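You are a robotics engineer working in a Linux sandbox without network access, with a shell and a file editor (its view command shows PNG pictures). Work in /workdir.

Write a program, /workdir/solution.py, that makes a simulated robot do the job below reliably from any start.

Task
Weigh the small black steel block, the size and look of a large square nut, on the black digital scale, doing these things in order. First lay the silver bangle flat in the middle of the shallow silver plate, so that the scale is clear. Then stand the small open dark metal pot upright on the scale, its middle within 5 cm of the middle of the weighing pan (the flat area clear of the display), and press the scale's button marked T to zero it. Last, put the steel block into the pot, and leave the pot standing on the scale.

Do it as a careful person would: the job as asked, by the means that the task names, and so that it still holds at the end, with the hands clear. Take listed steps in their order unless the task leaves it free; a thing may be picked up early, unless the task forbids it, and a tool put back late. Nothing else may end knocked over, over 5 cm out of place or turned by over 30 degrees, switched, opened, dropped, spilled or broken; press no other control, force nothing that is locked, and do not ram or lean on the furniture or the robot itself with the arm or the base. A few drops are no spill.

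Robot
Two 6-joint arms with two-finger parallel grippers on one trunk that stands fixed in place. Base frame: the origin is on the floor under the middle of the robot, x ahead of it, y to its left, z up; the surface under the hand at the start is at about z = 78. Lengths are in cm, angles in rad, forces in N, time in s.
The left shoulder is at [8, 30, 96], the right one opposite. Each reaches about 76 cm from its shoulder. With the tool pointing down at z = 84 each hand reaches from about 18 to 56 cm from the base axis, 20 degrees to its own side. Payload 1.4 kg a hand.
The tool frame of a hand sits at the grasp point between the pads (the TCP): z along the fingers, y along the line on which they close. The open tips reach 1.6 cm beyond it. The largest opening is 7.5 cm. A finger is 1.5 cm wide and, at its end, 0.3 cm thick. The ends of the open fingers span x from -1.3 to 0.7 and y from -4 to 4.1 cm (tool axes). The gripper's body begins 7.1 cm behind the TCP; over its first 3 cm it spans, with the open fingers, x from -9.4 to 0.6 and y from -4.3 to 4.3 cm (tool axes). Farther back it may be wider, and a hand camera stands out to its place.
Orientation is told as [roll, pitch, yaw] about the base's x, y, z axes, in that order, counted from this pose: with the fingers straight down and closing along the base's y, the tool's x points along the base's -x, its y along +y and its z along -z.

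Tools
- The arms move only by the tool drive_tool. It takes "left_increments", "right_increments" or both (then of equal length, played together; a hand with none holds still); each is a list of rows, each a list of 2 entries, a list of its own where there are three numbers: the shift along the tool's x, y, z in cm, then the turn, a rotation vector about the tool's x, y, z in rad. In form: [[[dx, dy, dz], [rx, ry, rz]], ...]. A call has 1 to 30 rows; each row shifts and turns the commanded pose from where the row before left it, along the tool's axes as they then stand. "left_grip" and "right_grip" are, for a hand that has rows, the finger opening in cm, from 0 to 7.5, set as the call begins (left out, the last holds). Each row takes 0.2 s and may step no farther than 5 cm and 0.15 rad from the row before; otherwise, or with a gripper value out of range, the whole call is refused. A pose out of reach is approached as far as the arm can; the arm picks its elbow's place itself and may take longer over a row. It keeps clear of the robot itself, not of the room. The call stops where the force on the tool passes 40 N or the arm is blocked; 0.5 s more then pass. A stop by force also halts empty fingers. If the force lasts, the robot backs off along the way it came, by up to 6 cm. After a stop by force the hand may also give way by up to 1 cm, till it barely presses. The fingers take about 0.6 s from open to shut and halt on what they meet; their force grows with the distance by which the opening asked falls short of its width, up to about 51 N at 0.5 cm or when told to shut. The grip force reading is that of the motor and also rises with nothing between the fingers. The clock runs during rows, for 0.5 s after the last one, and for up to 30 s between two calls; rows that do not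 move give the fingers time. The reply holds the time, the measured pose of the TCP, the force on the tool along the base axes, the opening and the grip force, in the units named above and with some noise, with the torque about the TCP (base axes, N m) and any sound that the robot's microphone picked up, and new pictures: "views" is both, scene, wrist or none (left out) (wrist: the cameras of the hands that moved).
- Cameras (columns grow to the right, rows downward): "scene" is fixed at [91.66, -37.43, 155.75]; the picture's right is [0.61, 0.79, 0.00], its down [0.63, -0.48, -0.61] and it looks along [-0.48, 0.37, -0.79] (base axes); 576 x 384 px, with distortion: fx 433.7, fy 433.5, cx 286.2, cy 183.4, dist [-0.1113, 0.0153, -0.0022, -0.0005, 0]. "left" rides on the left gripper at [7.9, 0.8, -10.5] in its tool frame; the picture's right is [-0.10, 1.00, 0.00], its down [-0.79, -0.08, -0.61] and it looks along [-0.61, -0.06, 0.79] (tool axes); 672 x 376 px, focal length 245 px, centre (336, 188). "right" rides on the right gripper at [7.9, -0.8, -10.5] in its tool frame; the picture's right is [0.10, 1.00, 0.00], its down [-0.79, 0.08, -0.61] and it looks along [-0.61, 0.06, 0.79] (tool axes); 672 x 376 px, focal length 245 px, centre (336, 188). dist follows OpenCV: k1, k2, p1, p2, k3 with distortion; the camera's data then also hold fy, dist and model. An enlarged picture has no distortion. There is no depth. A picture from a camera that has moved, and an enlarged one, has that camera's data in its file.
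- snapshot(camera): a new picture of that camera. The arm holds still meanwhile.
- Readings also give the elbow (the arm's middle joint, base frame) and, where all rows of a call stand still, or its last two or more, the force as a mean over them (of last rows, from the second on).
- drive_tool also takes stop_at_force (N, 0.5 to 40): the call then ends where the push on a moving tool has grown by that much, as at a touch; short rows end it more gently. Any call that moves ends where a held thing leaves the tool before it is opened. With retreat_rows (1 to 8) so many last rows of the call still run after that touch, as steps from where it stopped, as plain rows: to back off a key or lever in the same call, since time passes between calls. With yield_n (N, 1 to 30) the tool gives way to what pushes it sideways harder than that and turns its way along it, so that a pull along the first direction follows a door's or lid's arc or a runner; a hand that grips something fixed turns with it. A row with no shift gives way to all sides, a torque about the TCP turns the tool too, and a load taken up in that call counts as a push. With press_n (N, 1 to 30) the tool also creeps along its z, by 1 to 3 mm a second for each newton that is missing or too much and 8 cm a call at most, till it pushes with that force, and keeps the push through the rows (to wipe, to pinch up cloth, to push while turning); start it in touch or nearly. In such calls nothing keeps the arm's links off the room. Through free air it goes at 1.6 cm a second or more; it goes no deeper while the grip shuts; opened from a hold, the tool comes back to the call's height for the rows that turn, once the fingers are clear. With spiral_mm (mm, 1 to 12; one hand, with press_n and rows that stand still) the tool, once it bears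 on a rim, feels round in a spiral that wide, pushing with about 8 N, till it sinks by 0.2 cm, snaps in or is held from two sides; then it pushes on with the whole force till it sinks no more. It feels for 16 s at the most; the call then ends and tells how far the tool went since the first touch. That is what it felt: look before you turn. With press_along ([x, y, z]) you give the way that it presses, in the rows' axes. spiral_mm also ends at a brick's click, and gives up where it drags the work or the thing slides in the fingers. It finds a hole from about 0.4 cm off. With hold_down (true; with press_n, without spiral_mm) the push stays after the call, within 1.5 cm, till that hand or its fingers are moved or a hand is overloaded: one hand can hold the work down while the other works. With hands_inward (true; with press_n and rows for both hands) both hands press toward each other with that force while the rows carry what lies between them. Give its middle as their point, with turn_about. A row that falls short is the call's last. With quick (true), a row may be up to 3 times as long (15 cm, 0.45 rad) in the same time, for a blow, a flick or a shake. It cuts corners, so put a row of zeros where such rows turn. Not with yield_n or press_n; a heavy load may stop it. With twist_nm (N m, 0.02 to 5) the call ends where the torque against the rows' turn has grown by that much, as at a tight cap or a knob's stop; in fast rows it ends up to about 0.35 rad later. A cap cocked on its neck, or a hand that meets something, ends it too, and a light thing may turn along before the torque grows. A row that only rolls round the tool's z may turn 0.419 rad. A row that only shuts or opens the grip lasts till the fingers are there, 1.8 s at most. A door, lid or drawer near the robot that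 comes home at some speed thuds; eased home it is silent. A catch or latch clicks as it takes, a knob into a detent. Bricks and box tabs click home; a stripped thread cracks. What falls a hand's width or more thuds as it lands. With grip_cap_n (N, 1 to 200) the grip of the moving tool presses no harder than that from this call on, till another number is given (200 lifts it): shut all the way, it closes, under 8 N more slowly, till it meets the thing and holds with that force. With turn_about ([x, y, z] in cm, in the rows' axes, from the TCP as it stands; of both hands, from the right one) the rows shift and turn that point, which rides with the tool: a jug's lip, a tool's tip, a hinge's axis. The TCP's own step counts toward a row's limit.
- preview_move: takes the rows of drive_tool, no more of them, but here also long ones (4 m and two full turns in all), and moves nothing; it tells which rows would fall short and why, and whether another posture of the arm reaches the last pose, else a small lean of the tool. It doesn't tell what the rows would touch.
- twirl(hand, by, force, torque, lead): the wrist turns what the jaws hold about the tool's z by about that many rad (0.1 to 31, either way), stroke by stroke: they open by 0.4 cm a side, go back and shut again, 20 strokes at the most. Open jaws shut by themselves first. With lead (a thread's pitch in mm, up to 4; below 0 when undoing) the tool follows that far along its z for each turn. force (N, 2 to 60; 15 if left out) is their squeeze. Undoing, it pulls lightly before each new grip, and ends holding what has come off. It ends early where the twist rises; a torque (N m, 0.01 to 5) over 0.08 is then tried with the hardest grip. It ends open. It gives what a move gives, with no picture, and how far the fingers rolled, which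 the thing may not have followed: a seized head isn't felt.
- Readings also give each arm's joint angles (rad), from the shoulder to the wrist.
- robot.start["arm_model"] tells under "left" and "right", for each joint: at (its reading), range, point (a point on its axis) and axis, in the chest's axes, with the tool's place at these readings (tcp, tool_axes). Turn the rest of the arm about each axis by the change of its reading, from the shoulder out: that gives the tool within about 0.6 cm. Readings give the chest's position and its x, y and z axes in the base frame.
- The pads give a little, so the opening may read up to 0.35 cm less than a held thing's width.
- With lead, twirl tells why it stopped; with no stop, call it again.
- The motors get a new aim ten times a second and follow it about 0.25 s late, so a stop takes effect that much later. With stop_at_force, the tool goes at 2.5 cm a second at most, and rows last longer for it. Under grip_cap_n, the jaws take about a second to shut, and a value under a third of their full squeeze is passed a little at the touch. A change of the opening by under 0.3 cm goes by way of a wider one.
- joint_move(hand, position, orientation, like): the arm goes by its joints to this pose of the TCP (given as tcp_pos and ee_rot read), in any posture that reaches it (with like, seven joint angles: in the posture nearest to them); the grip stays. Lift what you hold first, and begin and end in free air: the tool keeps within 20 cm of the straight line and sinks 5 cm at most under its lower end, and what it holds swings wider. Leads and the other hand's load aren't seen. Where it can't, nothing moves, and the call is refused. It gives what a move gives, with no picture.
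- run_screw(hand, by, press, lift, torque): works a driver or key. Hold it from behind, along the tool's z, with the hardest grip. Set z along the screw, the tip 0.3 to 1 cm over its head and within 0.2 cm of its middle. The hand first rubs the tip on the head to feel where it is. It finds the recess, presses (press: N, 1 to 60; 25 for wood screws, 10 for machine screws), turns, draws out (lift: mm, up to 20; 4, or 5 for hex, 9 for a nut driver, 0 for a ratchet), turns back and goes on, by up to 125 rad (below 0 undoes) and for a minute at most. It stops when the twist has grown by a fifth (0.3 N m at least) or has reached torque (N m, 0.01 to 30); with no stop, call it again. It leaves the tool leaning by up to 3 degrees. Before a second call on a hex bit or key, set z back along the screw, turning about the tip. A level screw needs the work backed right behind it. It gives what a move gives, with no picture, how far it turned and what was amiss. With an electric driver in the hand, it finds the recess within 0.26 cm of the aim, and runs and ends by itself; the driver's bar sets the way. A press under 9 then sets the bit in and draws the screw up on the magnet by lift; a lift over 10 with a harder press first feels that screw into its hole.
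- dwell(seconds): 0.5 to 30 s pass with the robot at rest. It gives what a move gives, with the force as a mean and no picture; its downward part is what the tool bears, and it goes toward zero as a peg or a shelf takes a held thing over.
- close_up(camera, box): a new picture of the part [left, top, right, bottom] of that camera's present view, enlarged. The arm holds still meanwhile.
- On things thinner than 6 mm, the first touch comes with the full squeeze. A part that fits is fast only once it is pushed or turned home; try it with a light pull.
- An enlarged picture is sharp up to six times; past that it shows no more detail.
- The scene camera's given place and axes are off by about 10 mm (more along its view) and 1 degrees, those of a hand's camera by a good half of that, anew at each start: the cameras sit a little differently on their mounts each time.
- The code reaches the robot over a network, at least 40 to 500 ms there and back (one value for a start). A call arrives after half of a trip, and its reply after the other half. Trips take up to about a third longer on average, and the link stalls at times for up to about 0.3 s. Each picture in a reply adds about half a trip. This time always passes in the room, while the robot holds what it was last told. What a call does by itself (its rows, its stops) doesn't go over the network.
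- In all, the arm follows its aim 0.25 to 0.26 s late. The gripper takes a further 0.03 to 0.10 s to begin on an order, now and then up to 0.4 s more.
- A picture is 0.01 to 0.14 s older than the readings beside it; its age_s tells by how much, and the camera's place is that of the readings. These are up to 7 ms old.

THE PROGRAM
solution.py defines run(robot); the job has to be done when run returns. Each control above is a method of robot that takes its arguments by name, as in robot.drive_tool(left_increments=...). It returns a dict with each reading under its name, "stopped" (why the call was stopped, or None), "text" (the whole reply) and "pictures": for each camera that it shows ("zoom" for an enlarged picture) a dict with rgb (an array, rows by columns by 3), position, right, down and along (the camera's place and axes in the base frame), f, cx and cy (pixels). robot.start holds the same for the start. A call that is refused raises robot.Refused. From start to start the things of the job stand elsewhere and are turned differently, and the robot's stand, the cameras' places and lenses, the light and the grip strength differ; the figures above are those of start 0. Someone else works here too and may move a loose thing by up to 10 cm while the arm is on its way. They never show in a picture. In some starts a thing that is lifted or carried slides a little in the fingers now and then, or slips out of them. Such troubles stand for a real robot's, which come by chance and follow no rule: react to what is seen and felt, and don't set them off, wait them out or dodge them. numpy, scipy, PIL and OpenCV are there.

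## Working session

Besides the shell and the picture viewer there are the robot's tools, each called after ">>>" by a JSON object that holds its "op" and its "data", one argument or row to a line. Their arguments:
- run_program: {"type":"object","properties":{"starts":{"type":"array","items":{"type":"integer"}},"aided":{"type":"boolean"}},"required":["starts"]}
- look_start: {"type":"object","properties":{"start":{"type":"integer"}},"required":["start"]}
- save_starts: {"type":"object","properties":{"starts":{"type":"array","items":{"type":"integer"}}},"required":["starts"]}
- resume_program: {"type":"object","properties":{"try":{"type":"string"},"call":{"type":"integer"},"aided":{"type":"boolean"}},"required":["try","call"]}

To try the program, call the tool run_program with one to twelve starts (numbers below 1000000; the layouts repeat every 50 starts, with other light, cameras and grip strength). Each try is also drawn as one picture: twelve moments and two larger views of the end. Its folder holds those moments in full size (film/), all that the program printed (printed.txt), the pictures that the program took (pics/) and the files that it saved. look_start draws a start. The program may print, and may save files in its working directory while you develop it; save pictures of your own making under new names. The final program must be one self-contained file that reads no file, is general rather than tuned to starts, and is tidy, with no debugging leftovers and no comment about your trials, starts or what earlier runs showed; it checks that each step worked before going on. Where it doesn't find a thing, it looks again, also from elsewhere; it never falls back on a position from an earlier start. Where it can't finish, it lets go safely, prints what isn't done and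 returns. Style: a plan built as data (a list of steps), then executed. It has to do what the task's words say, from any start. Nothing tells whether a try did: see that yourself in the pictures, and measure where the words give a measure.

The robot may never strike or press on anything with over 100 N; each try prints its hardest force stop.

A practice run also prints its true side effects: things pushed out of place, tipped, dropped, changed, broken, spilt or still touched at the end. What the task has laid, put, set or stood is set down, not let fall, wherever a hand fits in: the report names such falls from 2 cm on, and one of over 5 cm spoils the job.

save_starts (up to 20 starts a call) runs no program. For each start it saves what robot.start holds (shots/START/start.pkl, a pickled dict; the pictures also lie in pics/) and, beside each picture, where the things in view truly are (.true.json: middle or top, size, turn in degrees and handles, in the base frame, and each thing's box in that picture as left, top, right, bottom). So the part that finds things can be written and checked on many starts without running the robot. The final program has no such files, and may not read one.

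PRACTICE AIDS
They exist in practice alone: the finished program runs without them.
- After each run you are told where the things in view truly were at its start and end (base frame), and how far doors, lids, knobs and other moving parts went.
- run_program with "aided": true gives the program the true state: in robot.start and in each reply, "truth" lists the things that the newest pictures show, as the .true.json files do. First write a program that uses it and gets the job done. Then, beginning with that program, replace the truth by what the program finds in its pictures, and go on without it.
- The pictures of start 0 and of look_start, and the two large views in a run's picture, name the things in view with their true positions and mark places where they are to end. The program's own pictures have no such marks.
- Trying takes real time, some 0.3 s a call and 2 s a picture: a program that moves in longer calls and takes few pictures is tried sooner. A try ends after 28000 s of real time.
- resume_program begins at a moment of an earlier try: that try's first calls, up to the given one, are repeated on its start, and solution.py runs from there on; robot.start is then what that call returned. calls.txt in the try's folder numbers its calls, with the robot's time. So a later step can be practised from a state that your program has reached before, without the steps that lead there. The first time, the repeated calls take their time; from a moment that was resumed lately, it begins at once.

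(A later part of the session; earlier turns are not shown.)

```bash
cd /workdir && cat src/b_see.py
```

```text
# ---------------------------------------------------------------------------------------------
# Seeing: outlines of known shapes are searched for in a picture, then fitted to its edges
# ---------------------------------------------------------------------------------------------

class View:
    """A picture with its camera. Pixels marked as hidden are left out of all measuring."""

    def __init__(self, picture, eye=None):
        axes = np.column_stack([picture[k] for k in ("right", "down", "along")])
        self.eye = eye or Pose(np.array(picture["position"], float), axes)
        self.focal = np.array([picture["f"], picture.get("fy", picture["f"])])
        self.centre = np.array([picture["cx"], picture["cy"]]) - 0.5
        self.dist = picture.get("dist")
        self.grey = cv2.GaussianBlur(np.asarray(picture["rgb"], np.float32).mean(2), (0, 0), 0.7)
        self.hidden = np.zeros(self.grey.shape, np.uint8)

    def project(self, points):
        local = self.eye.to_local(points)
        xy = local[..., :2] / np.maximum(local[..., 2:], 0.5)
        if self.dist is not None:
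            k1, k2, p1, p2, k3 = self.dist
            r2 = np.minimum((xy ** 2).sum(-1, keepdims=True), 2.0)
            xy = (xy * (1 + r2 * (k1 + r2 * (k2 + r2 * k3)) + 2 * (xy @ [p2, p1])[..., None])
                  + r2 * [p2, p1])
        return xy * self.focal + self.centre

    def pixels_per_cm(self, point):
        return self.focal[0] / max(self.eye.to_local(point)[2], 5.0)

    @staticmethod
    def sample(image, pixels, outside=0.0):
        maps = pixels.reshape(-1, pixels.shape[-2], 2).astype(np.float32)
        values = cv2.remap(image, maps, None, cv2.INTER_LINEAR, borderValue=outside)
        return values.reshape(pixels.shape[:-1] + image.shape[2:])

    def shows(self, pixels):
        return self.sample(self.hidden, pixels, 255) == 0

    def without(self, *bodies):
        """The same view with convex bodies, given by points in space, hidden."""
        view = copy(self)
        view.hidden = self.hidden.copy()
        for points in bodies:
            hull = cv2.convexHull(np.clip(self.project(points), -2000, 2000).astype(np.int32))
            cv2.fillConvexPoly(view.hidden, hull, 255)
            cv2.polylines(view.hidden, [hull], True, 255, 4)
        return view

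    def edge_field(self, blur, contrast):
        """Per pixel the direction of the brightness step, and the same with the angle doubled."""
        light = np.log(self.grey + DARK_LEVEL)
        step = np.gradient(light, axis=1) + 1j * np.gradient(light, axis=0)
        size = np.abs(step) + 1e-6
        crest = size / cv2.dilate(size, np.ones((3, 3), np.uint8))
        weight = size ** 2 / (size ** 2 + (0.7 * contrast) ** 2) * crest ** 4 * (self.hidden == 0)
        single, double = weight * step / size, weight * (step / size) ** 2
        layers = np.dstack([single.real, single.imag, double.real, double.imag])
        return cv2.GaussianBlur(layers.astype(np.float32), (0, 0), blur) * blur


@dataclass
class Edges:
    """Points on a thing's visible edges, in its own frame."""
    points: np.ndarray
    along: np.ndarray        # direction of the edge
    outward: np.ndarray      # tells which side of it is the outside
    sign: np.ndarray         # 1: brighter outside, -1: darker outside, 0: either
    weight: np.ndarray

    @staticmethod
    def of(points, along, outward, sign, weight=1.0):
        ones = np.ones(len(points))
        return Edges(points, along * ones[:, None], outward * ones[:, None], sign * ones, weight * ones)

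    def __add__(self, other):
        return Edges(*(np.concatenate(pair) for pair in zip(vars(self).values(), vars(other).values())))

    def __getitem__(self, chosen):
        return Edges(*(values[chosen] for values in vars(self).values()))

    def in_picture(self, view, pose):
        """The points' pixels and the edges' outward normals there."""
        pixels, ahead, outside = (view.project(pose.to_world(self.points + 0.02 * way))
                                  for way in (0.0, self.along, self.outward))
        normals = unit((ahead - pixels)[:, ::-1] * [1, -1])
        return pixels, normals * np.where(((outside - pixels) * normals).sum(1) < 0, -1, 1)[:, None]


def spokes(count):
    angles = (np.arange(count) + 0.5) * 2 * np.pi / count
    return np.column_stack([np.cos(angles), np.sin(angles), np.zeros(count)])


def circle_edges(radius, height, sign, weight=1.0, count=40):
    out = spokes(count)
    return Edges.of(radius * out + height * UP, np.cross(UP, out), out, sign, weight)


def polygon_edges(corners, sign, count):
    """Edges round a convex polygon in space, at even distances."""
    sides = np.roll(corners, -1, axis=0) - corners
    ends = np.cumsum(np.linalg.norm(sides, axis=1))
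    spots = (np.arange(count) + 0.5) * ends[-1] / count
    side = np.searchsorted(ends, spots)
    along = unit(sides[side])
    points = corners[side] + sides[side] - (ends[side] - spots)[:, None] * along
    return Edges.of(points, along, unit(points - corners.mean(0)), sign)


def silhouette(body, eye, sign, count):
    """The outline of a convex body, given by points, as seen from the eye."""
    ahead = unit(body.mean(0) - eye)
    across = np.linalg.svd(ahead[None])[2][1:]
    rays = body - eye
    flat = rays @ across.T / np.maximum(rays @ ahead, 0.5)[:, None]
    hull = cv2.convexHull((1000 * flat).astype(np.float32), returnPoints=False)[:, 0]
    return polygon_edges(body[hull], sign, count)


def rounded_rectangle(half, radius, height=0.0):
    out = spokes(32)
    return np.sign(out) * [*(half - radius), 0.0] + radius * out + height * UP


SCALE_TOP = rounded_rectangle(SCALE_HALF, SCALE_CORNER, SCALE_HEIGHT - 0.05)
DISPLAY = DISPLAY_MIDDLE + np.array([[1, 1, 0], [-1, 1, 0], [-1, -1, 0], [1, -1, 0]]) * [*DISPLAY_HALF, 0]


def scale_edges(eye, dark_ground):
    rim = polygon_edges(SCALE_TOP, 1, 110)
    out = np.cross(rim.along, UP)
    facing = ((eye - rim.points) * out).sum(1) > 0
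    rim.points[facing, 2] = 0.3
    rim.weight[facing] = 0.15
    return rim + polygon_edges(DISPLAY, -1, 40)


BANGLE_BODY = np.vstack([(BANGLE_RADIUS + BANGLE_WIRE) * spokes(12) + height * UP
                         for height in (0.0, 2 * BANGLE_WIRE)])


def bangle_edges(eye, dark_ground):
    """The edges of the bright upper side of the wire. Its lower side mirrors the ground."""
    wire = circle_edges(BANGLE_RADIUS, 0.59, -1 if dark_ground else 0, count=36)
    sight = unit(eye - wire.points)
    across = unit(np.cross(wire.along, sight))
    half = np.array([0.29, 0.29, 0.12])
    inner, outer = (replace(wire, points=wire.points + side * half * unit(half * across),
                            outward=side * across) for side in (-1, 1))
    return outer + inner[np.abs((wire.along * sight).sum(1)) < 0.8]


def plate_edges(eye, dark_ground):
    floor = circle_edges(WELL_RADIUS, WELL_FLOOR, 0, 0.5, 36)
    in_sight = (unit(eye - floor.points) * (UP - floor.outward)).sum(1) > 0.1
    return (circle_edges(PLATE_RADIUS, PLATE_HEIGHT, 0, count=60) + floor[in_sight]
            + circle_edges(WELL_TOP_RADIUS, PLATE_HEIGHT - 0.2, 0, 0.2, 30))


POT_BODY = np.vstack([POT_RADIUS * spokes(48) + height * UP for height in (0.1, POT_HEIGHT)])


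def pot_edges(eye, dark_ground):
    wall = silhouette(POT_BODY, eye, 0 if dark_ground else 1, 70)
    mouth = circle_edges(POT_RADIUS - POT_WALL, POT_HEIGHT, 1)
    if dark_ground:
        wall.weight[:] = 0.3
        return mouth + wall[np.abs(wall.points[:, 2] - POT_HEIGHT / 2) < 2.5]
    wall.weight[wall.points[:, 2] < 0.2] = 0.2
    mouth.weight[:] = 0.5
    return wall + mouth[mouth.outward @ unit(eye * [1, 1, 0]) > 0.2]


# The block's lower bevel mirrors the ground, so it is no part of the outline.
BLOCK_BODY = np.vstack([rounded_rectangle(BLOCK_HALF[:2] - inset, 0.2, height)
                        for inset, height in ((0.03, 0.3), (0.0, 1.3), (0.15, 2 * BLOCK_HALF[2]))])


def block_edges(eye, dark_ground):
    outline = silhouette(BLOCK_BODY, eye, 0 if dark_ground else 1, 40)
    outline.weight[outline.points[:, 2] < 0.35] = 0.5
    return outline


def finger_corners(opening, side, cuts):
    return np.array([[x, side * (opening / 2 + y), z] for z, back, front, thick in cuts
                     for x in (back, front) for y in (0.0, thick)])


def finger_edges(eye, dark_ground):
    """The outlines of the ends of the open fingers, in the tool frame."""
    outlines = [silhouette(finger_corners(WIDE_OPEN, side, SEEN_FINGER_CUTS[:2]), eye, 1, 90)
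                for side in (-1, 1)]
    both = outlines[0] + outlines[1]
    return both[both.points[:, 2] > SEEN_FINGER_CUTS[1, 0] + 0.2]


@dataclass
class Shape:
    edges: Callable          # (eye in the thing's frame, on dark ground) -> Edges
    size: float              # half its width
    grid: float              # step of the search
    contrast: float          # relative change of brightness per pixel that makes a clear edge
    enough: float            # part of the edges in view that must be found
    slant: float             # how far its look may correct the slant of the hand
    supports: tuple = ()     # what it may rest on, other than the bench
    yaws: tuple = (0.0,)     # turns to be searched


SHAPES = {
    "scale": Shape(scale_edges, 14.0, 1.0, 0.08, 0.65, 0.05, (),
                   tuple(np.radians(np.arange(-90, 90, 7.5)))),
    "plate": Shape(plate_edges, 8.0, 0.5, 0.025, 0.55, 0.03),
    "pot": Shape(pot_edges, 5.0, 0.4, 0.06, 0.6, 0.03, ("scale",)),
    "bangle": Shape(bangle_edges, 3.5, 0.25, 0.05, 0.55, 0.005, ("scale", "plate")),
    "block": Shape(block_edges, 1.5, 0.2, 0.1, 0.7, 0.002, ("scale", "plate"),
                   tuple(np.radians(np.arange(0, 180, 30)))),
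}
FINGERS = Shape(finger_edges, 4.0, 0.2, 0.1, 0.8, 0.005)


@dataclass
class Match:
    pose: Pose               # the thing, on the ground as assumed
    lift: float              # how much higher it appears
    slant: np.ndarray        # how it appears turned about the pivot
    apparent: Pose           # the thing with both of these applied
    found: float             # part of the visible edges that were found
    visible: float           # part of the edges that are in view

    @property
    def merit(self):
        return self.found * min(self.visible / 0.4, 1.0) * (0.9 + 0.1 * self.visible)


def nearest_edges(view, pixels, normals, sign, reach, contrast):
    """For each point: how far along its normal the best fitting edge lies, and how clear it is."""
    offsets = np.arange(-np.ceil(reach) - 1, np.ceil(reach) + 1.1, 0.5)
    lines = pixels[:, None] + offsets[:, None] * normals[:, None]
    sideways = normals[:, None, ::-1] * [1, -1]
    grey = np.mean([view.sample(view.grey, lines + k * sideways) for k in (-1, 0, 1)], axis=0)
    slope = (grey[:, 2:] - grey[:, :-2])
    slope = np.where(sign[:, None] == 0, np.abs(slope), sign[:, None] * slope)
    shown = view.shows(lines)
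    strength = (slope / (grey[:, 1:-1] + DARK_LEVEL) * (shown[:, 2:] & shown[:, :-2]))[:, 1:-1]
    before, here, after = slope[:, :-2], slope[:, 1:-1], slope[:, 2:]
    crest = (here >= before) & (here > after) & (strength > 0)
    offsets = offsets[2:-2] + crest * 0.25 * (before - after) / np.minimum(before - 2 * here + after, -1e-6)
    clearness = crest * strength ** 2 / (strength ** 2 + (0.5 * contrast) ** 2)
    merit = clearness * np.abs(strength) ** 0.25 * np.exp(-(offsets / reach) ** 2)
    best = np.arange(len(pixels)), merit.argmax(1)
    return offsets[best], clearness[best]


@dataclass
class Doubt:
    """How far off the camera may be: in height, and in slant about a pivot."""
    height: float = 0.001
    slant: float = 0.001
    pivot: np.ndarray = None

    @property
    def lifts(self):
        return np.arange(-2, 3) * self.height if self.height > 0.3 else np.zeros(1)


def fit(view, shape, guess, lift, dark_ground, doubt):
    """Fit a shape to the picture's edges."""
    spin_doubt = 3.0 if len(shape.yaws) > 1 else 0.005
    prior = 1 / np.array([100.0, 100.0, doubt.height, doubt.slant, doubt.slant, spin_doubt])
    pivot = guess.p if doubt.pivot is None else doubt.pivot
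    scale = view.pixels_per_cm(guess.p)

    def placed(x):
        tipped = turn([x[3], x[4], 0.0])
        return Pose(tipped @ (guess.p + x[:3] - pivot) + pivot, tipped @ spin(x[5]) @ guess.R)

    x = np.array([0.0, 0.0, lift, 0.0, 0.0, 0.0])
    finest = max(2.0, 0.1 * scale)
    for reach in np.geomspace(max(2.0 * shape.grid * scale, finest), finest, 6):
        edges = shape.edges(placed(x).to_local(view.eye.p), dark_ground)
        pixels, normals = edges.in_picture(view, placed(x))
        offsets, clearness = nearest_edges(view, pixels, normals, edges.sign, reach, shape.contrast)
        slopes = np.column_stack([
            ((view.project(placed(x + 1e-3 * axis).to_world(edges.points)) - pixels) * normals).sum(1)
            for axis in np.eye(6)]) / 1e-3
        change = np.zeros(6)
        for width in reach * np.array([1.0, 0.6, 0.4, 0.3]):
            miss = offsets - slopes @ change
            weight = clearness * edges.weight / (1 + (miss / width) ** 2) ** 2 / (0.7 * reach) ** 2
            change = np.linalg.solve(slopes.T @ (slopes * weight[:, None]) + np.diag(prior ** 2),
                                     slopes.T @ (weight * offsets) - prior ** 2 * x)
        x = x + change
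    visible = view.shows(pixels) * edges.weight
    hit = clearness * np.exp(-(np.abs(miss) / (0.75 * finest)) ** 3)
    return Match(Pose(guess.p + x[:3] * [1, 1, 0], spin(x[5]) @ guess.R), x[2],
                 np.array([x[3], x[4], 0.0]), placed(x),
                 (hit * visible).sum() / max(visible.sum(), 1e-6), visible.sum() / edges.weight.sum())


def scan(view, shape, spots, dark_ground, count):
    """Those of the spots, with their turns, at which the shape's outline matches best."""
    scores, turns = np.full(len(spots), -np.inf), np.zeros(len(spots))
    tile = 0.25 * np.linalg.norm(spots.mean(0) - view.eye.p)
    tiles = np.unique(np.floor(spots[:, :2] / tile), axis=0, return_inverse=True)[1].ravel()
    field_ = view.edge_field(max(1.0, 0.7 * shape.grid * view.pixels_per_cm(spots.mean(0))), shape.contrast)
    for members in (np.flatnonzero(tiles == k) for k in range(tiles.max() + 1)):
        for yaw in shape.yaws:
            middle = Pose(spots[members].mean(0), spin(yaw))
            edges = shape.edges(middle.to_local(view.eye.p), dark_ground)
            edges = edges[::max(len(edges.points) // 36, 1)]
            nx, ny = edges.in_picture(view, middle)[1].T
            either = edges.sign == 0
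            pattern = np.column_stack([edges.sign * nx, edges.sign * ny,
                                       either * (nx * nx - ny * ny), either * 2 * nx * ny])
            pixels = view.project(spots[members, None] + edges.points @ middle.R.T)
            score = np.einsum("sek,ek->s", view.sample(field_, pixels), pattern * edges.weight[:, None])
            score /= edges.weight.sum()
            better = score > scores[members]
            scores[members[better]], turns[members[better]] = score[better], yaw
    guesses = []
    while len(guesses) < count and scores.max() > 0:
        best = scores.argmax()
        guesses.append(Pose(spots[best], spin(turns[best])))
        scores[np.linalg.norm(spots - spots[best], axis=1) < max(0.3 * shape.size, 0.8)] = -np.inf
    return guesses


def grid(*axes):
    return [values.ravel() for values in np.meshgrid(*axes, indexing="ij")]


def spots_around(point, radius, step, lifts=(0.0,)):
    offsets = np.column_stack(grid(*[np.arange(-radius, radius + step / 2, step)] * 2, lifts))
    return point + offsets[apart(offsets, [0, 0]) <= radius]




def surface_height(things, points, margin=0.0):
    """Height of the bench or of the things on it under points, the things grown by a margin."""
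    height = np.full(points.shape[:-1], TABLE_Z)
    for name, pose in things.items():
        if name == "scale":
            inside = (np.abs(pose.to_local(points)[..., :2]) < SCALE_HALF + margin).all(-1)
            top = SCALE_HEIGHT
        else:
            radius, top = {"plate": (PLATE_RADIUS, PLATE_HEIGHT), "pot": (POT_RADIUS, POT_HEIGHT),
                           "bangle": (BANGLE_RADIUS + BANGLE_WIRE, 2 * BANGLE_WIRE),
                           "block": (1.4, 2 * BLOCK_HALF[2])}[name]
            distance = apart(points, pose.p)
            inside = distance < radius + margin
            if name == "plate":
                top = np.interp(distance + margin, [WELL_RADIUS, WELL_TOP_RADIUS], [WELL_FLOOR, top])
        height = np.where(inside, np.maximum(height, pose.p[2] + top), height)
    return height


def search(view, name, things, around, radius, doubt=Doubt(), count=4):
    """Matches for a thing within a radius, the best first. The other things are taken as known."""
    shape = SHAPES[name]
    supports = {other: things[other] for other in shape.supports if other in things}
    spots = spots_around(around, radius, max(shape.grid, 1.3 / view.pixels_per_cm(around)))
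    spots[:, 2] = surface_height(supports, spots)
    pixels = view.project(spots)
    spots = spots[((pixels > -40) & (pixels < np.add(view.grey.shape[::-1], 40))).all(1)
                  & (spots[:, 0] > BENCH_NEAREST) & (spots[:, 0] < BENCH_FARTHEST)]
    if name != "pot" and "pot" in things:
        view = view.without(things["pot"].to_world(POT_BODY))
    views = {False: view, True: view}
    if name == "block" and "scale" in things:
        views = {False: view.without(things["scale"].to_world(SCALE_TOP)),
                 True: view.without(things["scale"].to_world(np.vstack([DISPLAY, BUTTON_TOP])))}
    on_scale = spots[:, 2] > TABLE_Z + SCALE_HEIGHT - 0.1
    matches = [fit(views[dark], shape, guess.shifted(-lift * UP), lift, dark, doubt)
               for dark in (False, True) if (on_scale == dark).any() for lift in doubt.lifts
               for guess in scan(views[dark], shape, spots[on_scale == dark] + lift * UP, dark, count)]
    return sorted(matches, key=lambda match: -match.merit)


def best_match(view, name, things, around, radius, doubt=Doubt()):
    matches = search(view, name, things, around, radius, doubt, 2)
    return matches[0] if matches and matches[0].merit > SHAPES[name].enough else None


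def shows_zero(view, scale):
    """Whether the display's centred text is as short as "0 g". None where it cannot be read."""
    x, y = np.meshgrid(*(np.arange(0.25 - half, half - 0.2, 0.08) for half in DISPLAY_HALF), indexing="ij")
    pixels = view.project(scale.to_world(DISPLAY_MIDDLE + np.dstack([x, y, 0 * x])))
    grey = view.sample(view.grey, pixels)
    ink = (1 - grey / (cv2.morphologyEx(grey, cv2.MORPH_CLOSE, np.ones((13, 13))) + 1)).max(0)
    if not view.shows(pixels).all() or ink.max() < 0.15:
        return None
    text = y[0, ink > 0.4 * ink.max()]
    if abs(text[0] + text[-1]) > 0.8:
        return None
    return bool(text[-1] - text[0] < 2 * ZERO_TEXT)
```

```bash
cd /workdir && cat src/c_arm.py
```

```text
# ---------------------------------------------------------------------------------------------
# Moving
# ---------------------------------------------------------------------------------------------

def hand_turn(heading, tilt):
    """Tool axes: the fingers tilted forward about their closing line, then turned to a heading."""
    return Rotation.from_euler("yz", np.stack([-tilt, heading], -1)).as_matrix() @ FINGERS_DOWN


GRIPPER_BODY = np.column_stack(grid([-9.4, 1.5], [-6.5, 6.5], [-5.6, -9.0]))


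def hand_points(opening):
    """Points on the fingers and under the camera, in the tool frame."""
    depths = [1.6, 0.8, 0.0, -0.8, -2.0, -3.0, -4.1, -5.6]
    back, front, thick = (np.interp(depths, FINGER_CUTS[::-1, 0], FINGER_CUTS[::-1, k])
                          for k in (1, 2, 3))
    fingers = [[x, side * (opening / 2 + t), z] for z, b, f, t in zip(depths, back, front, thick)
               for x in (b, (b + f) / 2, f) for side in (-1, 1)]
    camera = CAMERA_IN_TOOL + CAMERA_BULK * unit(np.array(
        [[0, 0, 1], [1, 0, 1], [1, 0, 0], [0.5, 1, 0.5], [0.5, -1, 0.5]], float))
    return np.vstack([fingers, camera])


def eased(poses, step):
    """Poses along a path, at most a step apart, closer at both ends so that the arm won't swing."""
    legs = [max(np.linalg.norm(b.p - a.p), 25 * np.linalg.norm(rotvec(a.R.T @ b.R)), 1e-6)
            for a, b in zip(poses, poses[1:])]
    ends = np.cumsum([0.0] + legs)
    done = 0.0
    while done < ends[-1]:
        done = min(done + min(step, 0.4 + 0.8 * done, 0.1 + 0.3 * (ends[-1] - done)), ends[-1])
        leg = np.searchsorted(ends, done) - 1
        yield poses[leg].toward(poses[leg + 1], (done - ends[leg]) / legs[leg])


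class Arm:
    """One arm. Its pose is the reading, corrected by what its camera has seen of the level bench."""

    def __init__(self, robot, side):
        self.robot, self.side = robot, side
        self.sign = 1.0 if side == "left" else -1.0
        model = robot.start["arm_model"][side]
        self.limits = np.array(model["range"])
        self.base = np.array(robot.start["chest position"]) + [*model["point"][0][:2], 0.0]
        self.skew = np.eye(3)        # true tool axes in the tool axes as read
        self.rise = 0.0              # true height less the height as read
        self.camera = None           # the camera in the tool frame, once measured
        self.levelled = False
        self.load = None             # the thing in the fingers
        self.heard = []
        self.take(robot.start)
        self.aim = self.read         # the commanded pose, as the robot counts it
        self.opening = WIDE_OPEN

    def take(self, reply):
        angles = reply[self.side + "_ee_rot"]
        self.read = Pose(np.array(reply[self.side + "_tcp_pos"], float),
                         Rotation.from_euler("xyz", angles).as_matrix() @ FINGERS_DOWN)
        self.width = reply[self.side + "_grip_width"]
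        self.heard.append(reply.get("heard", ""))

    @property
    def pose(self):
        return Pose(self.read.p + self.rise * UP, self.read.R @ self.skew)

    def as_read(self, pose):
        return Pose(pose.p - self.rise * UP, pose.R @ self.skew.T)

    def bearing(self, point):
        return np.arctan2(point[1] - self.base[1], point[0] - self.base[0])

    def crossing(self, point):
        """Cost of reaching across in front of the trunk."""
        return (max(-self.sign * self.bearing(point) - 0.5, 0.0) / 0.45) ** 2

    def strain(self, p, R):
        """Cost of tool poses: 0 with room in all joints, 1 near a limit, large out of reach."""
        R = R @ self.skew.T
        wrist = p + R @ WRIST_IN_TOOL - self.base
        outward = unit(wrist * [1, 1, 0])
        pitch = np.arctan2((R[..., 2] * outward).sum(-1), R[..., 2, 2]) % (2 * np.pi)
        out = (wrist * outward).sum(-1) - SHOULDER_OFFSET - WRIST_LINK * np.sin(pitch)
        up = wrist[..., 2] - WRIST_LINK * np.cos(pitch)
        span = np.hypot(out, up)
        bend = np.arccos(np.clip((span ** 2 - UPPER_ARM ** 2 - FOREARM ** 2)
                                 / (2 * UPPER_ARM * FOREARM), -1, 1))
        shoulder = np.arctan2(out, up) - np.arctan2(FOREARM * np.sin(bend),
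                                                    UPPER_ARM + FOREARM * np.cos(bend))
        elbow = bend + FOREARM_CRANK
        unrolled = np.cos(pitch)[..., None] * outward - np.sin(pitch)[..., None] * UP
        roll = np.arctan2((R[..., 1] * unrolled).sum(-1), (R[..., 0] * unrolled).sum(-1))
        room = [(UPPER_ARM + FOREARM - span) / 10.0]
        for joint, angle in ((1, shoulder), (3, elbow), (4, pitch - shoulder - elbow), (6, roll)):
            room.append(np.minimum(angle - self.limits[joint, 0], self.limits[joint, 1] - angle))
        room = np.min(room, axis=0)
        return np.clip(1 - room / 0.25, 0, None) ** 2 * 1.5 + 100 * np.clip(0.04 - room, 0, None)

    def rows(self, aims):
        return [[a.to_local(b.p).tolist(), rotvec(a.R.T @ b.R).tolist()]
                for a, b in zip([self.aim, *aims], aims)]

    def can_reach(self, *poses):
        rows = self.rows([self.as_read(pose) for pose in poses])
        return "would fall short" not in self.robot.preview_move(**{self.side + "_increments": rows})["text"]

    def call(self, aims, **options):
        """One call through poses as read. Raises Setback if the arm is stopped or falls short."""
        reply = self.robot.drive_tool(**{self.side + "_increments": self.rows(aims)}, **options)
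        self.take(reply)
        trouble = reply["stopped"] or ("out of reach" if "out of reach" in reply["text"] else None)
        self.aim = self.read if trouble else aims[-1]
        if trouble:
            raise Setback(f"{self.side} arm: {trouble}")
        return reply

    def drive(self, aims, step):
        path = list(eased([self.aim, *aims], step))
        for first in range(0, len(path), 30):
            self.call(path[first:first + 30])

    def grip(self, opening):
        self.opening = float(np.clip(opening, 0.0, WIDE_OPEN))
        self.call([self.aim] * 4, **{self.side + "_grip": self.opening})

    def picture(self):
        return self.call([self.aim], views="wrist")["pictures"][self.side]

    def nudge(self, shift):
        self.drive([self.aim.shifted(shift)], 1.0)

    def follow(self, poses, step):
        """Move through poses, aiming as much higher as the arm hangs under its command now."""
        sag = max(self.aim.p[2] - self.read.p[2], 0.0)
        self.drive([self.as_read(pose).shifted(sag * UP) for pose in poses], step)

    def steer(self, goal, within=0.25):
        """Move to a nearby pose in free air and make up for the lag of the soft joints."""
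        wanted, gain = self.as_read(goal), 1.0
        for _ in range(7):
            miss = wanted.p - self.read.p
            self.drive([Pose(self.aim.p + gain * miss, wanted.R)], 1.5)
            left = np.linalg.norm(wanted.p - self.read.p)
            if left < within or np.linalg.norm(self.aim.p - self.read.p) > 4.0:
                break
            gain = min(2 * gain, 1.0 / left) if left > 0.7 * np.linalg.norm(miss) and left < 1 else 1.0
        if left > 1.2:
            raise Setback(f"the {self.side} arm stays {left:.1f} cm short of its goal")

    def feel(self, goal, beyond, way=-UP):
        """Creep along a line to the goal and a little beyond. True if the hand met something."""
        push = -0.5
        while (goal.p - self.pose.p) @ way > 0.15 - beyond:
            before, miss = self.read.p, goal.p - self.pose.p
            self.nudge(0.3 * way + (0.5 if push <= 0 else 0.0) * (miss - (miss @ way) * way))
            moved = (self.read.p - before) @ way
            push = 0.0 if moved > 0.22 else push + 0.3 - moved
            if push > 0.65:
                self.nudge(-push * way)
                return True
        return False


def crowding(things, p, R, opening):
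    """Cost of tool poses by how far the hand would reach into things."""
    points = p[..., None, :] + hand_points(opening) @ np.swapaxes(R, -1, -2)
    return sum(weight * np.clip(surface_height(things, points, margin) - points[..., 2] - 0.15,
                                0, None).max(-1) for margin, weight in ((0.2, 4.0), (0.8, 0.7)))


def route(things, start, goal, points, clearance):
    """Poses from start to goal on which the points (tool frame) stay clear above all things."""
    count = int(np.ceil(max(apart(start.p, goal.p) / 2.0,
                            np.linalg.norm(rotvec(start.R.T @ goal.R)) / 0.11, 1)))
    poses = [start.toward(goal, k / count) for k in range(count + 1)]
    lifts = []
    for pose in poses:
        placed = pose.to_world(points)
        lifts.append(max((surface_height(things, placed, 2.0) + clearance - placed[:, 2]).max(), 0))
    index = np.arange(count + 1)
    lifts = (np.array(lifts) - 1.5 * np.clip(np.abs(index[:, None] - index) - 1, 0, None)).max(1)
    return [pose.shifted(lift * UP) for pose, lift in zip(poses, lifts)] + [goal]
```

```bash
cd /workdir && sed -n 1,330p src/d_job.py
```

```text
# ---------------------------------------------------------------------------------------------
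# Knowing where things are
# ---------------------------------------------------------------------------------------------

@dataclass
class Hold:
    """How the fingers meet a thing."""
    opening: float           # while approaching
    tilt: float              # preferred tilt of the fingers
    pad: tuple               # the tool point that goes over the grasp
    tip_height: float        # of the fingertips over the thing's foot
    hover: float             # height over the grasp from which the last look is taken
    offcentre: float = 0.0   # of the grasp, along the closing line
    widths: tuple = ()       # range of the opening with the thing well held
    slack: float = 0.0       # how far the fingers open to let go
    body: np.ndarray = None  # points on the thing


HOLDS = {
    "bangle": Hold(2.8, 0.15, (-0.1, 0.0, 1.2), 0.0, 2.2, BANGLE_RADIUS, (0.3, 1.2), 1.3, BANGLE_BODY),
    "pot": Hold(WIDE_OPEN, 0.3, (-0.4, 0.0, 0.3), 2.0, 4.2, 0.0, (6.1, 7.0), 1.5, POT_BODY),
    "block": Hold(4.4, 0.3, (-0.1, 0.0, 1.2), 0.0, 2.8, 0.0, (1.3, 2.6), 0.5, BLOCK_BODY),
    "button": Hold(0.0, 0.1, (0.0, 0.0, FINGER_TIP), 0.0, 1.8),
}
BLOCK_GRIP_HEIGHT = 0.7      # the block is held high, so that it reaches deep into the pot
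TILTS = np.radians(np.arange(0.0, 51.0, 3.0))
HEADINGS = np.radians(np.arange(-105.0, 106.0, 7.5))
SEARCH_POSTS = ((35.0, 15.0), (55.0, 20.0), (45.0, -5.0), (35.0, -25.0), (55.0, -30.0), (30.0, 35.0))


def hand_place(hold, point, R, side):
    """Where the TCP is when a hand with these axes meets a thing whose foot is at the point."""
    lowest = FINGER_TIP * -R[..., 2, 2] + 0.6 * np.abs(R[..., 2, 0])
    return (point - (R @ hold.pad) * [1, 1, 0] + np.multiply.outer(lowest + hold.tip_height, UP)
            + (np.asarray(side) * hold.offcentre)[..., None] * R[..., 1])


class Bench:
    """The things on the bench, and the cameras and arms that find them."""

    def __init__(self, robot):
        self.robot = robot
        self.arms = [Arm(robot, side) for side in ("left", "right")]
        self.things = {}
        self.scene_error = np.zeros(3)       # of the fixed camera, as told by the hands' cameras
        self.scene = View(robot.start["pictures"]["scene"])

    def others(self, *names):
        return {name: pose for name, pose in self.things.items() if name not in names}

    # Moves between the things.

    def travel(self, arm, goal):
        """Move the empty hand over all things to the goal."""
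        arm.follow(route(self.things, arm.pose, goal, hand_points(arm.opening), 3.5), 3.5)

    def park(self, arm, heading=0.0, tilt=0.0):
        goal = Pose(arm.base * [1, 1, 0] + [16.0, 4.0 * arm.sign, TABLE_Z + 22.0],
                    hand_turn(np.array(heading * arm.sign), np.array(tilt)))
        if np.linalg.norm(goal.p - arm.pose.p) > 3.0 or np.abs(goal.R - arm.pose.R).max() > 0.15:
            self.travel(arm, goal)

    def viewpoint(self, arm, point, distance):
        """The cost and the pose of a hand that points at a place from this distance or more."""
        tilt, back = grid(TILTS, [distance, distance + 5.0, distance + 10.0, distance + 16.0])
        R = hand_turn(np.full_like(tilt, arm.bearing(point)), tilt)
        p = point - back[:, None] * R[..., 2]
        cost = arm.strain(p, R) + arm.crossing(point) + (tilt / 0.5) ** 2 + 0.2 * (back - distance)
        return cost.min(), Pose(p[cost.argmin()], R[cost.argmin()])

    # The fixed camera.

    def scene_view(self, point=None, size=0.0):
        """A new picture of the whole scene, or an enlarged one round a point."""
        if point is None:
            view = View(self.robot.snapshot(camera="scene")["pictures"]["scene"])
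        else:
            whole = np.array(self.scene.grey.shape[::-1])
            half = whole * np.clip(size * self.scene.pixels_per_cm(point) / whole[1], 1 / 12, 1 / 2)
            middle = np.clip(self.scene.project(point + self.scene_error), half, whole - half)
            box = [int(edge) for edge in np.r_[middle - half, middle + half]]
            view = View(self.robot.close_up(camera="scene", box=box)["pictures"]["zoom"])
        view.eye = view.eye.shifted(-self.scene_error)
        return view

    def enlarged_match(self, name, point, radius):
        view = self.scene_view(point, SHAPES[name].size + radius + 1.0)
        return best_match(view, name, self.things, point, radius)

    def spot(self, name):
        """Look for a thing with the fixed camera: first where it was, then all over the bench."""
        match = name in self.things and self.enlarged_match(name, self.things[name].p, 3.0)
        if not match:
            guesses = []
            for rough in search(self.scene_view(), name, self.things, BENCH_MIDDLE, BENCH_RADIUS, count=8):
                if rough.merit > 0.7 * SHAPES[name].enough and all(apart(rough.pose.p, p) > 3 for p in guesses):
                    guesses.append(rough.pose.p)
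            matches = [self.enlarged_match(name, guess, 3.0) for guess in guesses[:3]]
            match = max(filter(None, matches), key=lambda match: match.merit, default=None)
        if match:
            self.things[name] = match.pose
        return bool(match)

    # The hands' cameras.

    def measure_mount(self, arm):
        """Find where the camera sits on the hand, from the sight of its own fingertips."""
        arm.grip(WIDE_OPEN)
        spots = spots_around(np.zeros(3), 2.0, FINGERS.grid, np.arange(-2.0, 2.1, FINGERS.grid))
        results = []
        for heading, tilt in ((0.0, 0.3), (0.0, 0.0), (-0.4, 0.45), (0.3, 0.45), (-0.4, 0.15)):
            self.park(arm, heading, tilt)
            view = View(arm.picture())
            view.eye = arm.read.inverse @ view.eye
            results += [(match.merit, match.apparent.inverse @ view.eye) for match in
                        (fit(view, FINGERS, guess, False, guess.p)
                         for guess in scan(view, FINGERS, spots, False, 3))]
            merit, camera = max(results, key=lambda result: result[0])
            if merit > FINGERS.enough:
                break
        arm.camera = camera

    def hand_view(self, arm):
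        """A new picture from the hand, with the hand and its load hidden."""
        view = View(arm.picture())
        view.eye = arm.pose @ arm.camera
        bodies = [finger_corners(arm.width, side, FINGER_CUTS) for side in (-1, 1)] + [GRIPPER_BODY]
        if arm.load and arm.load.name != "bangle":
            bodies.append(arm.load.points)
        return view.without(*(arm.pose.to_world(body) for body in bodies))

    def sight(self, arm, name, around=None, radius=13.0):
        """Measure a thing with the hand's camera. Its level pose also corrects the hand's own."""
        around = self.things[name].p if around is None else around
        match = best_match(self.hand_view(arm), name, self.things, around, radius, arm.pose.p)
        if match:
            self.things[name] = match.pose
            arm.rise -= match.lift
            arm.skew = arm.read.R.T @ turn(-match.slant) @ arm.pose.R
        return bool(match)

    def prepare(self, arm):
        """Before an arm's first work: measure its camera's mount, and level it on the scale."""
        if arm.camera is None:
            self.measure_mount(arm)
        if arm.levelled or "scale" not in self.things:
            return
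        before = self.things["scale"].p
        for distance in (11.0, 17.0):
            self.travel(arm, self.viewpoint(arm, before + SCALE_HEIGHT * UP, distance)[1])
            arm.levelled = arm.levelled or self.sight(arm, "scale")
            if arm.levelled:
                break
        else:
            raise Setback(f"the {arm.side} hand does not see the scale")
        shift = self.things["scale"].p - before
        if not self.scene_error.any() and np.linalg.norm(shift) < 6.0:
            self.scene_error = -shift
            self.things.update({name: pose.shifted(shift) for name, pose in self.others("scale").items()})

    def look_over(self, name, point, distance, radius):
        """Look for a thing round a point with the hand that gets there more easily."""
        arm = min(self.arms, key=lambda arm: self.viewpoint(arm, point, distance)[0])
        self.prepare(arm)
        goal = self.viewpoint(arm, point, distance)[1]
        if not arm.can_reach(goal):
            return False
        self.travel(arm, goal)
        found = self.sight(arm, name, point, radius) or self.spot(name)
        self.park(arm)
        return found

    def locate(self, name):
        """Find a thing with the fixed camera, or else with the hands from place to place."""
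        if self.spot(name):
            return
        if name in self.things and self.look_over(name, self.things[name].p, 11.0, 15.0):
            return
        self.things.pop(name, None)
        if not any(self.look_over(name, np.array([*post, TABLE_Z]), 18.0, 22.0) for post in SEARCH_POSTS):
            raise Setback(f"the {name} is nowhere to be seen")

    def display_is_zero(self, arm=None):
        """Read the display, by the hand's camera if an arm is given. None if it cannot be read."""
        scale = self.things["scale"]
        view = self.hand_view(arm) if arm else self.scene_view(scale.p, SHAPES["scale"].size)
        match = best_match(view, "scale", self.things, scale.p, 3.0, arm.pose.p if arm else scale.p)
        return match and shows_zero(view, match.apparent)


# ---------------------------------------------------------------------------------------------
# Handling
# ---------------------------------------------------------------------------------------------

@dataclass
class Load:
    name: str
    points: np.ndarray       # in the tool frame
    tilt: float              # of the fingers at the grasp
    side: float              # of the thing on which it is held
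    origin: np.ndarray       # where it was taken from


@dataclass
class Stance:
    cost: float
    pose: Pose
    tilt: float
    side: float


class Job(Bench):
    def __init__(self, robot):
        super().__init__(robot)
        self.zeroed = False
        self.block_is_in = False

    def target(self, name):
        """The point at which a thing is to end, or at which the button is pressed."""
        support, point = {"bangle": ("plate", WELL_FLOOR * UP), "pot": ("scale", PAN_MIDDLE),
                          "button": ("scale", BUTTON_TOP), "block": ("pot", POT_FLOOR * UP)}[name]
        return self.things[support].to_world(point)

    # Choosing poses.

    def stances(self, arm, name, point, tilts=TILTS, sides=(1.0,), yaw=None, near=None):
        """Ways to meet a thing at a point, with the closing line along a side if a yaw is given."""
        hold = HOLDS[name]
        if yaw is None:
            side, tilt, swing = grid(sides, tilts, HEADINGS)
            cost = 0.3 * swing ** 2
        else:
            side, tilt, quarter, askew = grid(sides, tilts, np.arange(4), [-0.2, 0.0, 0.2])
            swing = (yaw + quarter * np.pi / 2 + askew - arm.bearing(point) + np.pi) % (2 * np.pi) - np.pi
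            cost = 0.3 * swing ** 2 + 0.4 * (quarter % 2) + 5.0 * np.abs(askew)
        R = hand_turn(arm.bearing(point) + swing, tilt)
        p = hand_place(hold, point, R, side)
        cost += (((tilt - hold.tilt) / 0.5) ** 2 + arm.crossing(point) + arm.strain(p, R)
                 + arm.strain(p + (hold.hover + 2.0) * UP, R)
                 + crowding(self.others(name), p, R, hold.opening))
        if near:
            cost += 0.5 * np.abs(R - near.R).max((1, 2)) + 0.1 * apart(p, near.p)
        return [Stance(cost[k], Pose(p[k], R[k]), tilt[k], side[k]) for k in np.argsort(cost)]

    def entries(self, arm):
        """Ways to hold the fingertips in the middle of the pot's mouth."""
        mouth = self.things["pot"].p + POT_HEIGHT * UP
        tilt, swing = grid(TILTS[3:14], HEADINGS)
        R = hand_turn(arm.bearing(mouth) + swing, tilt)
        p = mouth - FINGER_TIP * R[..., 2]
        cost = (0.3 * swing ** 2 + ((tilt - np.arcsin(FINGER_MIDLINE[0])) / 0.2) ** 2 + arm.crossing(mouth)
                + sum(arm.strain(p + depth * R @ FINGER_MIDLINE, R) for depth in (-4.0, 4.0)))
        return [Stance(cost[k], Pose(p[k], R[k]), tilt[k], 1.0) for k in np.argsort(cost)]

    def placing(self, arm, name, tilt, side, point=None, near=None):
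        """The best way to leave a thing at a point, by default at its target."""
        if name == "block" and point is None:
            return self.entries(arm)[0]
        point = self.target(name) if point is None else point
        return self.stances(arm, name, point, [tilt], [side], near=near)[0]

    def grasps(self, arm, name, near=None):
        """Grasps, the best first, each counted together with the placing that it allows."""
        thing = self.things[name]
        options = {}
        for grasp in self.stances(arm, name, thing.p, TILTS, (-1.0, 1.0) if name == "bangle" else (1.0,),
                                  thing.yaw if name == "block" else None, near):
            if (grasp.tilt, grasp.side) not in options:
                place = self.placing(arm, name, grasp.tilt, grasp.side)
                options[grasp.tilt, grasp.side] = replace(grasp, cost=grasp.cost + place.cost)
        return sorted(options.values(), key=lambda grasp: grasp.cost)

    def choose_arm(self, options):
        """The arm with the best of the options (arm -> stances) that it can really reach."""
        ranked = sorted(((stance, arm) for arm in self.arms for stance in options(arm)[:3]),
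                        key=lambda pair: pair[0].cost)
        for stance, arm in ranked:
            if arm.can_reach(stance.pose.shifted(6.0 * UP), stance.pose):
                return arm
        raise Setback("neither arm can get there")

    # Taking and leaving.

    def approach(self, arm, name, hold, plan):
        """Come to hover over a stance, looking at the thing from afar and then from close by."""
        self.prepare(arm)
        arm.grip(hold.opening)
        stance, close = plan(None), False
        for _ in range(6):
            if close:
                arm.steer(stance.pose.shifted(hold.hover * UP))
            else:
                self.travel(arm, stance.pose.shifted((hold.hover - 1.0) * UP - 5.5 * stance.pose.R[:, 2]))
            if not self.sight(arm, name):
                self.travel(arm, self.viewpoint(arm, self.things[name].p, 16.0)[1])
                if not self.sight(arm, name, radius=20.0):
                    raise Setback(f"the {name} is not where it was")
                stance, close = plan(None), False
                continue
            before, stance = stance.pose, plan(stance.pose)
            settled = apart(before.p, stance.pose.p) < 1.5 and np.abs(before.R - stance.pose.R).max() < 0.3
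            if close and settled:
                arm.steer(stance.pose.shifted(hold.hover * UP))
                return stance
            close = settled
        raise Setback(f"the {name} does not keep its place")

    def pick(self, arm, name):
        hold = HOLDS[name]
        grasp = self.approach(arm, name, hold, lambda near: self.grasps(arm, name, near)[0])
        arm.feel(grasp.pose, 0.0 if hold.tip_height else 1.5)
        if arm.pose.p[2] > grasp.pose.p[2] + 1.0:
            raise Setback(f"the fingers landed on the {name}")
        if name == "block":
            arm.rise += grasp.pose.p[2] - arm.pose.p[2]
            arm.steer(grasp.pose.shifted(BLOCK_GRIP_HEIGHT * UP), 0.2)
        arm.grip(0.0)
        if not hold.widths[0] < arm.width < hold.widths[1]:
            arm.grip(hold.opening)
            raise Setback(f"the fingers did not close well on the {name}")
        thing = self.things[name]
        arm.load = Load(name, arm.pose.to_local(thing.to_world(hold.body)), grasp.tilt, grasp.side, thing.p)

    def haul(self, arm, goal):
        """Carry the load low over the things to the goal, in legs that allow for the arm's sag."""
        points = np.vstack([hand_points(arm.width), arm.load.points])
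        poses = route(self.others(arm.load.name), arm.pose, goal, points, 1.6)
        arm.steer(poses[0], 0.6)
        for first in range(1, len(poses), 7):
            arm.follow(poses[first:first + 7], 2.0)
```

```bash
cd /workdir && sed -n 330,800p src/d_job.py
```

```text
            arm.follow(poses[first:first + 7], 2.0)
        self.check_load(arm)

    @staticmethod
    def check_load(arm):
        if arm.width < HOLDS[arm.load.name].widths[0]:
            raise Setback(f"the {arm.load.name} has slipped from the fingers")

    def bring(self, arm, support):
        """Carry the load to its target and measure the support there. Returns the placing."""
        load = arm.load
        place = self.placing(arm, load.name, load.tilt, load.side)
        for _ in range(4):
            self.haul(arm, place.pose.shifted(2.6 * UP))
            if not self.sight(arm, support) and not self.spot(support):
                raise Setback(f"the {support} is not where it was")
            if load.name == "block" and not self.is_placed("pot", POT_LEEWAY):
                raise Setback("the pot has left the middle of the pan")
            before, place = place.pose, self.placing(arm, load.name, load.tilt, load.side, near=place.pose)
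            if apart(before.p, place.pose.p) < 1.5:
                return place.pose
        raise Setback(f"the {support} does not keep its place")

    def release(self, arm, way=UP):
        """Let go and draw the fingers back along the way."""
        self.check_load(arm)
        hold = HOLDS[arm.load.name]
        arm.grip(arm.width + hold.slack)
        arm.load = None
        arm.drive([arm.aim.shifted((hold.hover + 3.0) * way)], 1.2)

    def set_down(self, arm, goal):
        name, points = arm.load.name, arm.load.points
        arm.steer(goal.shifted(2.0 * UP))
        if not arm.feel(goal, 2.0):
            raise Setback(f"the {name} met no ground")
        self.things[name] = Pose(arm.pose.to_world(points).mean(0) * [1, 1, 0])
        self.things[name].p[2] = surface_height(self.others(name), self.things[name].p)
        self.release(arm)

    def lower_into_pot(self, arm, entry):
        way = entry.R @ FINGER_MIDLINE
        arm.steer(entry.shifted(-2.0 * way))
        arm.feel(entry.shifted(4.0 * way), 0.5, way)
        if (arm.pose.p - entry.p) @ way < 1.8:
            raise Setback("the fingers caught on the pot's rim")
        arm.nudge(-0.3 * way)
        self.release(arm, -way)
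        self.block_is_in = True
        del self.things["block"]

    def clear_hand(self, arm):
        """Put back what the hand still holds, and take the hand away."""
        load = arm.load
        if load and arm.width > 0.2:
            try:
                goal = self.placing(arm, load.name, load.tilt, load.side, load.origin).pose
                self.haul(arm, goal.shifted(2.6 * UP))
                self.set_down(arm, goal)
            except Setback:
                if arm.width > 0.2:
                    arm.feel(Pose(arm.pose.p * [1, 1, 0] + TABLE_Z * UP), 0.0)
                    arm.grip(arm.width + HOLDS[load.name].slack)
        arm.load = None
        self.park(arm)

    # The steps' actions and checks.

    def carry(self, step):
        arm = self.choose_arm(lambda arm: self.grasps(arm, step.thing))
        self.pick(arm, step.thing)
        if step.thing == "pot" and not self.block_is_in:
            self.zeroed = False
        goal = self.bring(arm, step.support)
        if step.thing == "block":
            self.lower_into_pot(arm, goal)
        else:
            self.set_down(arm, goal)

    def press(self, step):
        def presses(arm, near=None):
            return self.stances(arm, step.thing, self.target(step.thing), near=near)

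        arm = self.choose_arm(presses)
        button = self.approach(arm, step.support, HOLDS[step.thing], lambda near: presses(arm, near)[0]).pose
        arm.heard.clear()
        arm.feel(button, 1.5)
        if "click" not in arm.heard:
            arm.nudge(-1.4 * UP)
        arm.drive([arm.as_read(button).shifted(UP - 6.0 * button.R[:, 2])], 1.5)
        self.robot.dwell(seconds=3.0)
        for reader in (arm, None):
            self.zeroed = self.display_is_zero(reader)
            if self.zeroed is not None:
                return
            self.park(arm)
        self.zeroed = "click" in arm.heard

    def is_placed(self, name, leeway):
        return apart(self.things[name].p, self.target(name)) < leeway

    def rests_on_support(self, step, leeway):
        return self.is_placed(step.thing, leeway)

    def is_zeroed(self, step, leeway):
        return self.zeroed

    def is_weighed(self, step, leeway):
        return self.block_is_in

    def survey(self):
        for name in SHAPES:
            if name == "block" and self.block_is_in:
                self.block_is_in = not self.display_is_zero()
            if name != "block" or not self.block_is_in:
                self.locate(name)


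# ---------------------------------------------------------------------------------------------
# The plan
# ---------------------------------------------------------------------------------------------

@dataclass(frozen=True)
class Step:
    words: str
    thing: str
    support: str
    action: Callable
    check: Callable
    aim: float = 0.0         # greatest distance from the target at which the step counts as done
    leeway: float = 0.0      # the same, once the next step has begun


POT_LEEWAY = 4.0
ATTEMPTS = 6

PLAN = [
    Step("lay the bangle flat in the middle of the plate", "bangle", "plate",
         Job.carry, Job.rests_on_support, 1.0, 1.8),
    Step("stand the pot on the middle of the weighing pan", "pot", "scale",
         Job.carry, Job.rests_on_support, 2.5, POT_LEEWAY),
    Step("press T to zero the scale", "button", "scale", Job.press, Job.is_zeroed),
    Step("put the steel block into the pot", "block", "pot", Job.carry, Job.is_weighed),
]


def run(robot):
    """Carry out the first step that does not hold, and look again, until all of them hold."""
    job, attempts, done = Job(robot), Counter(), []
    step = PLAN[0]
    while True:
        try:
            for arm in job.arms:
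                job.clear_hand(arm)
            job.survey()
            done = [each for each in PLAN if each.check(job, each, each.leeway if each in done else each.aim)]
            step = next((each for each in PLAN if each not in done), None)
            if step is None:
                print("Done: the block is in the pot on the zeroed scale.")
                return
            if attempts[step] >= ATTEMPTS:
                break
            attempts[step] += 1
            print(f"Step: {step.words}")
            step.action(job, step)
        except (Setback, robot.Refused) as setback:
            print(f"Setback: {setback}")
            attempts["setbacks"] += 1
            if attempts["setbacks"] > 3 * ATTEMPTS:
                break
    print("Not done: " + "; ".join(each.words for each in PLAN if each not in done))
```

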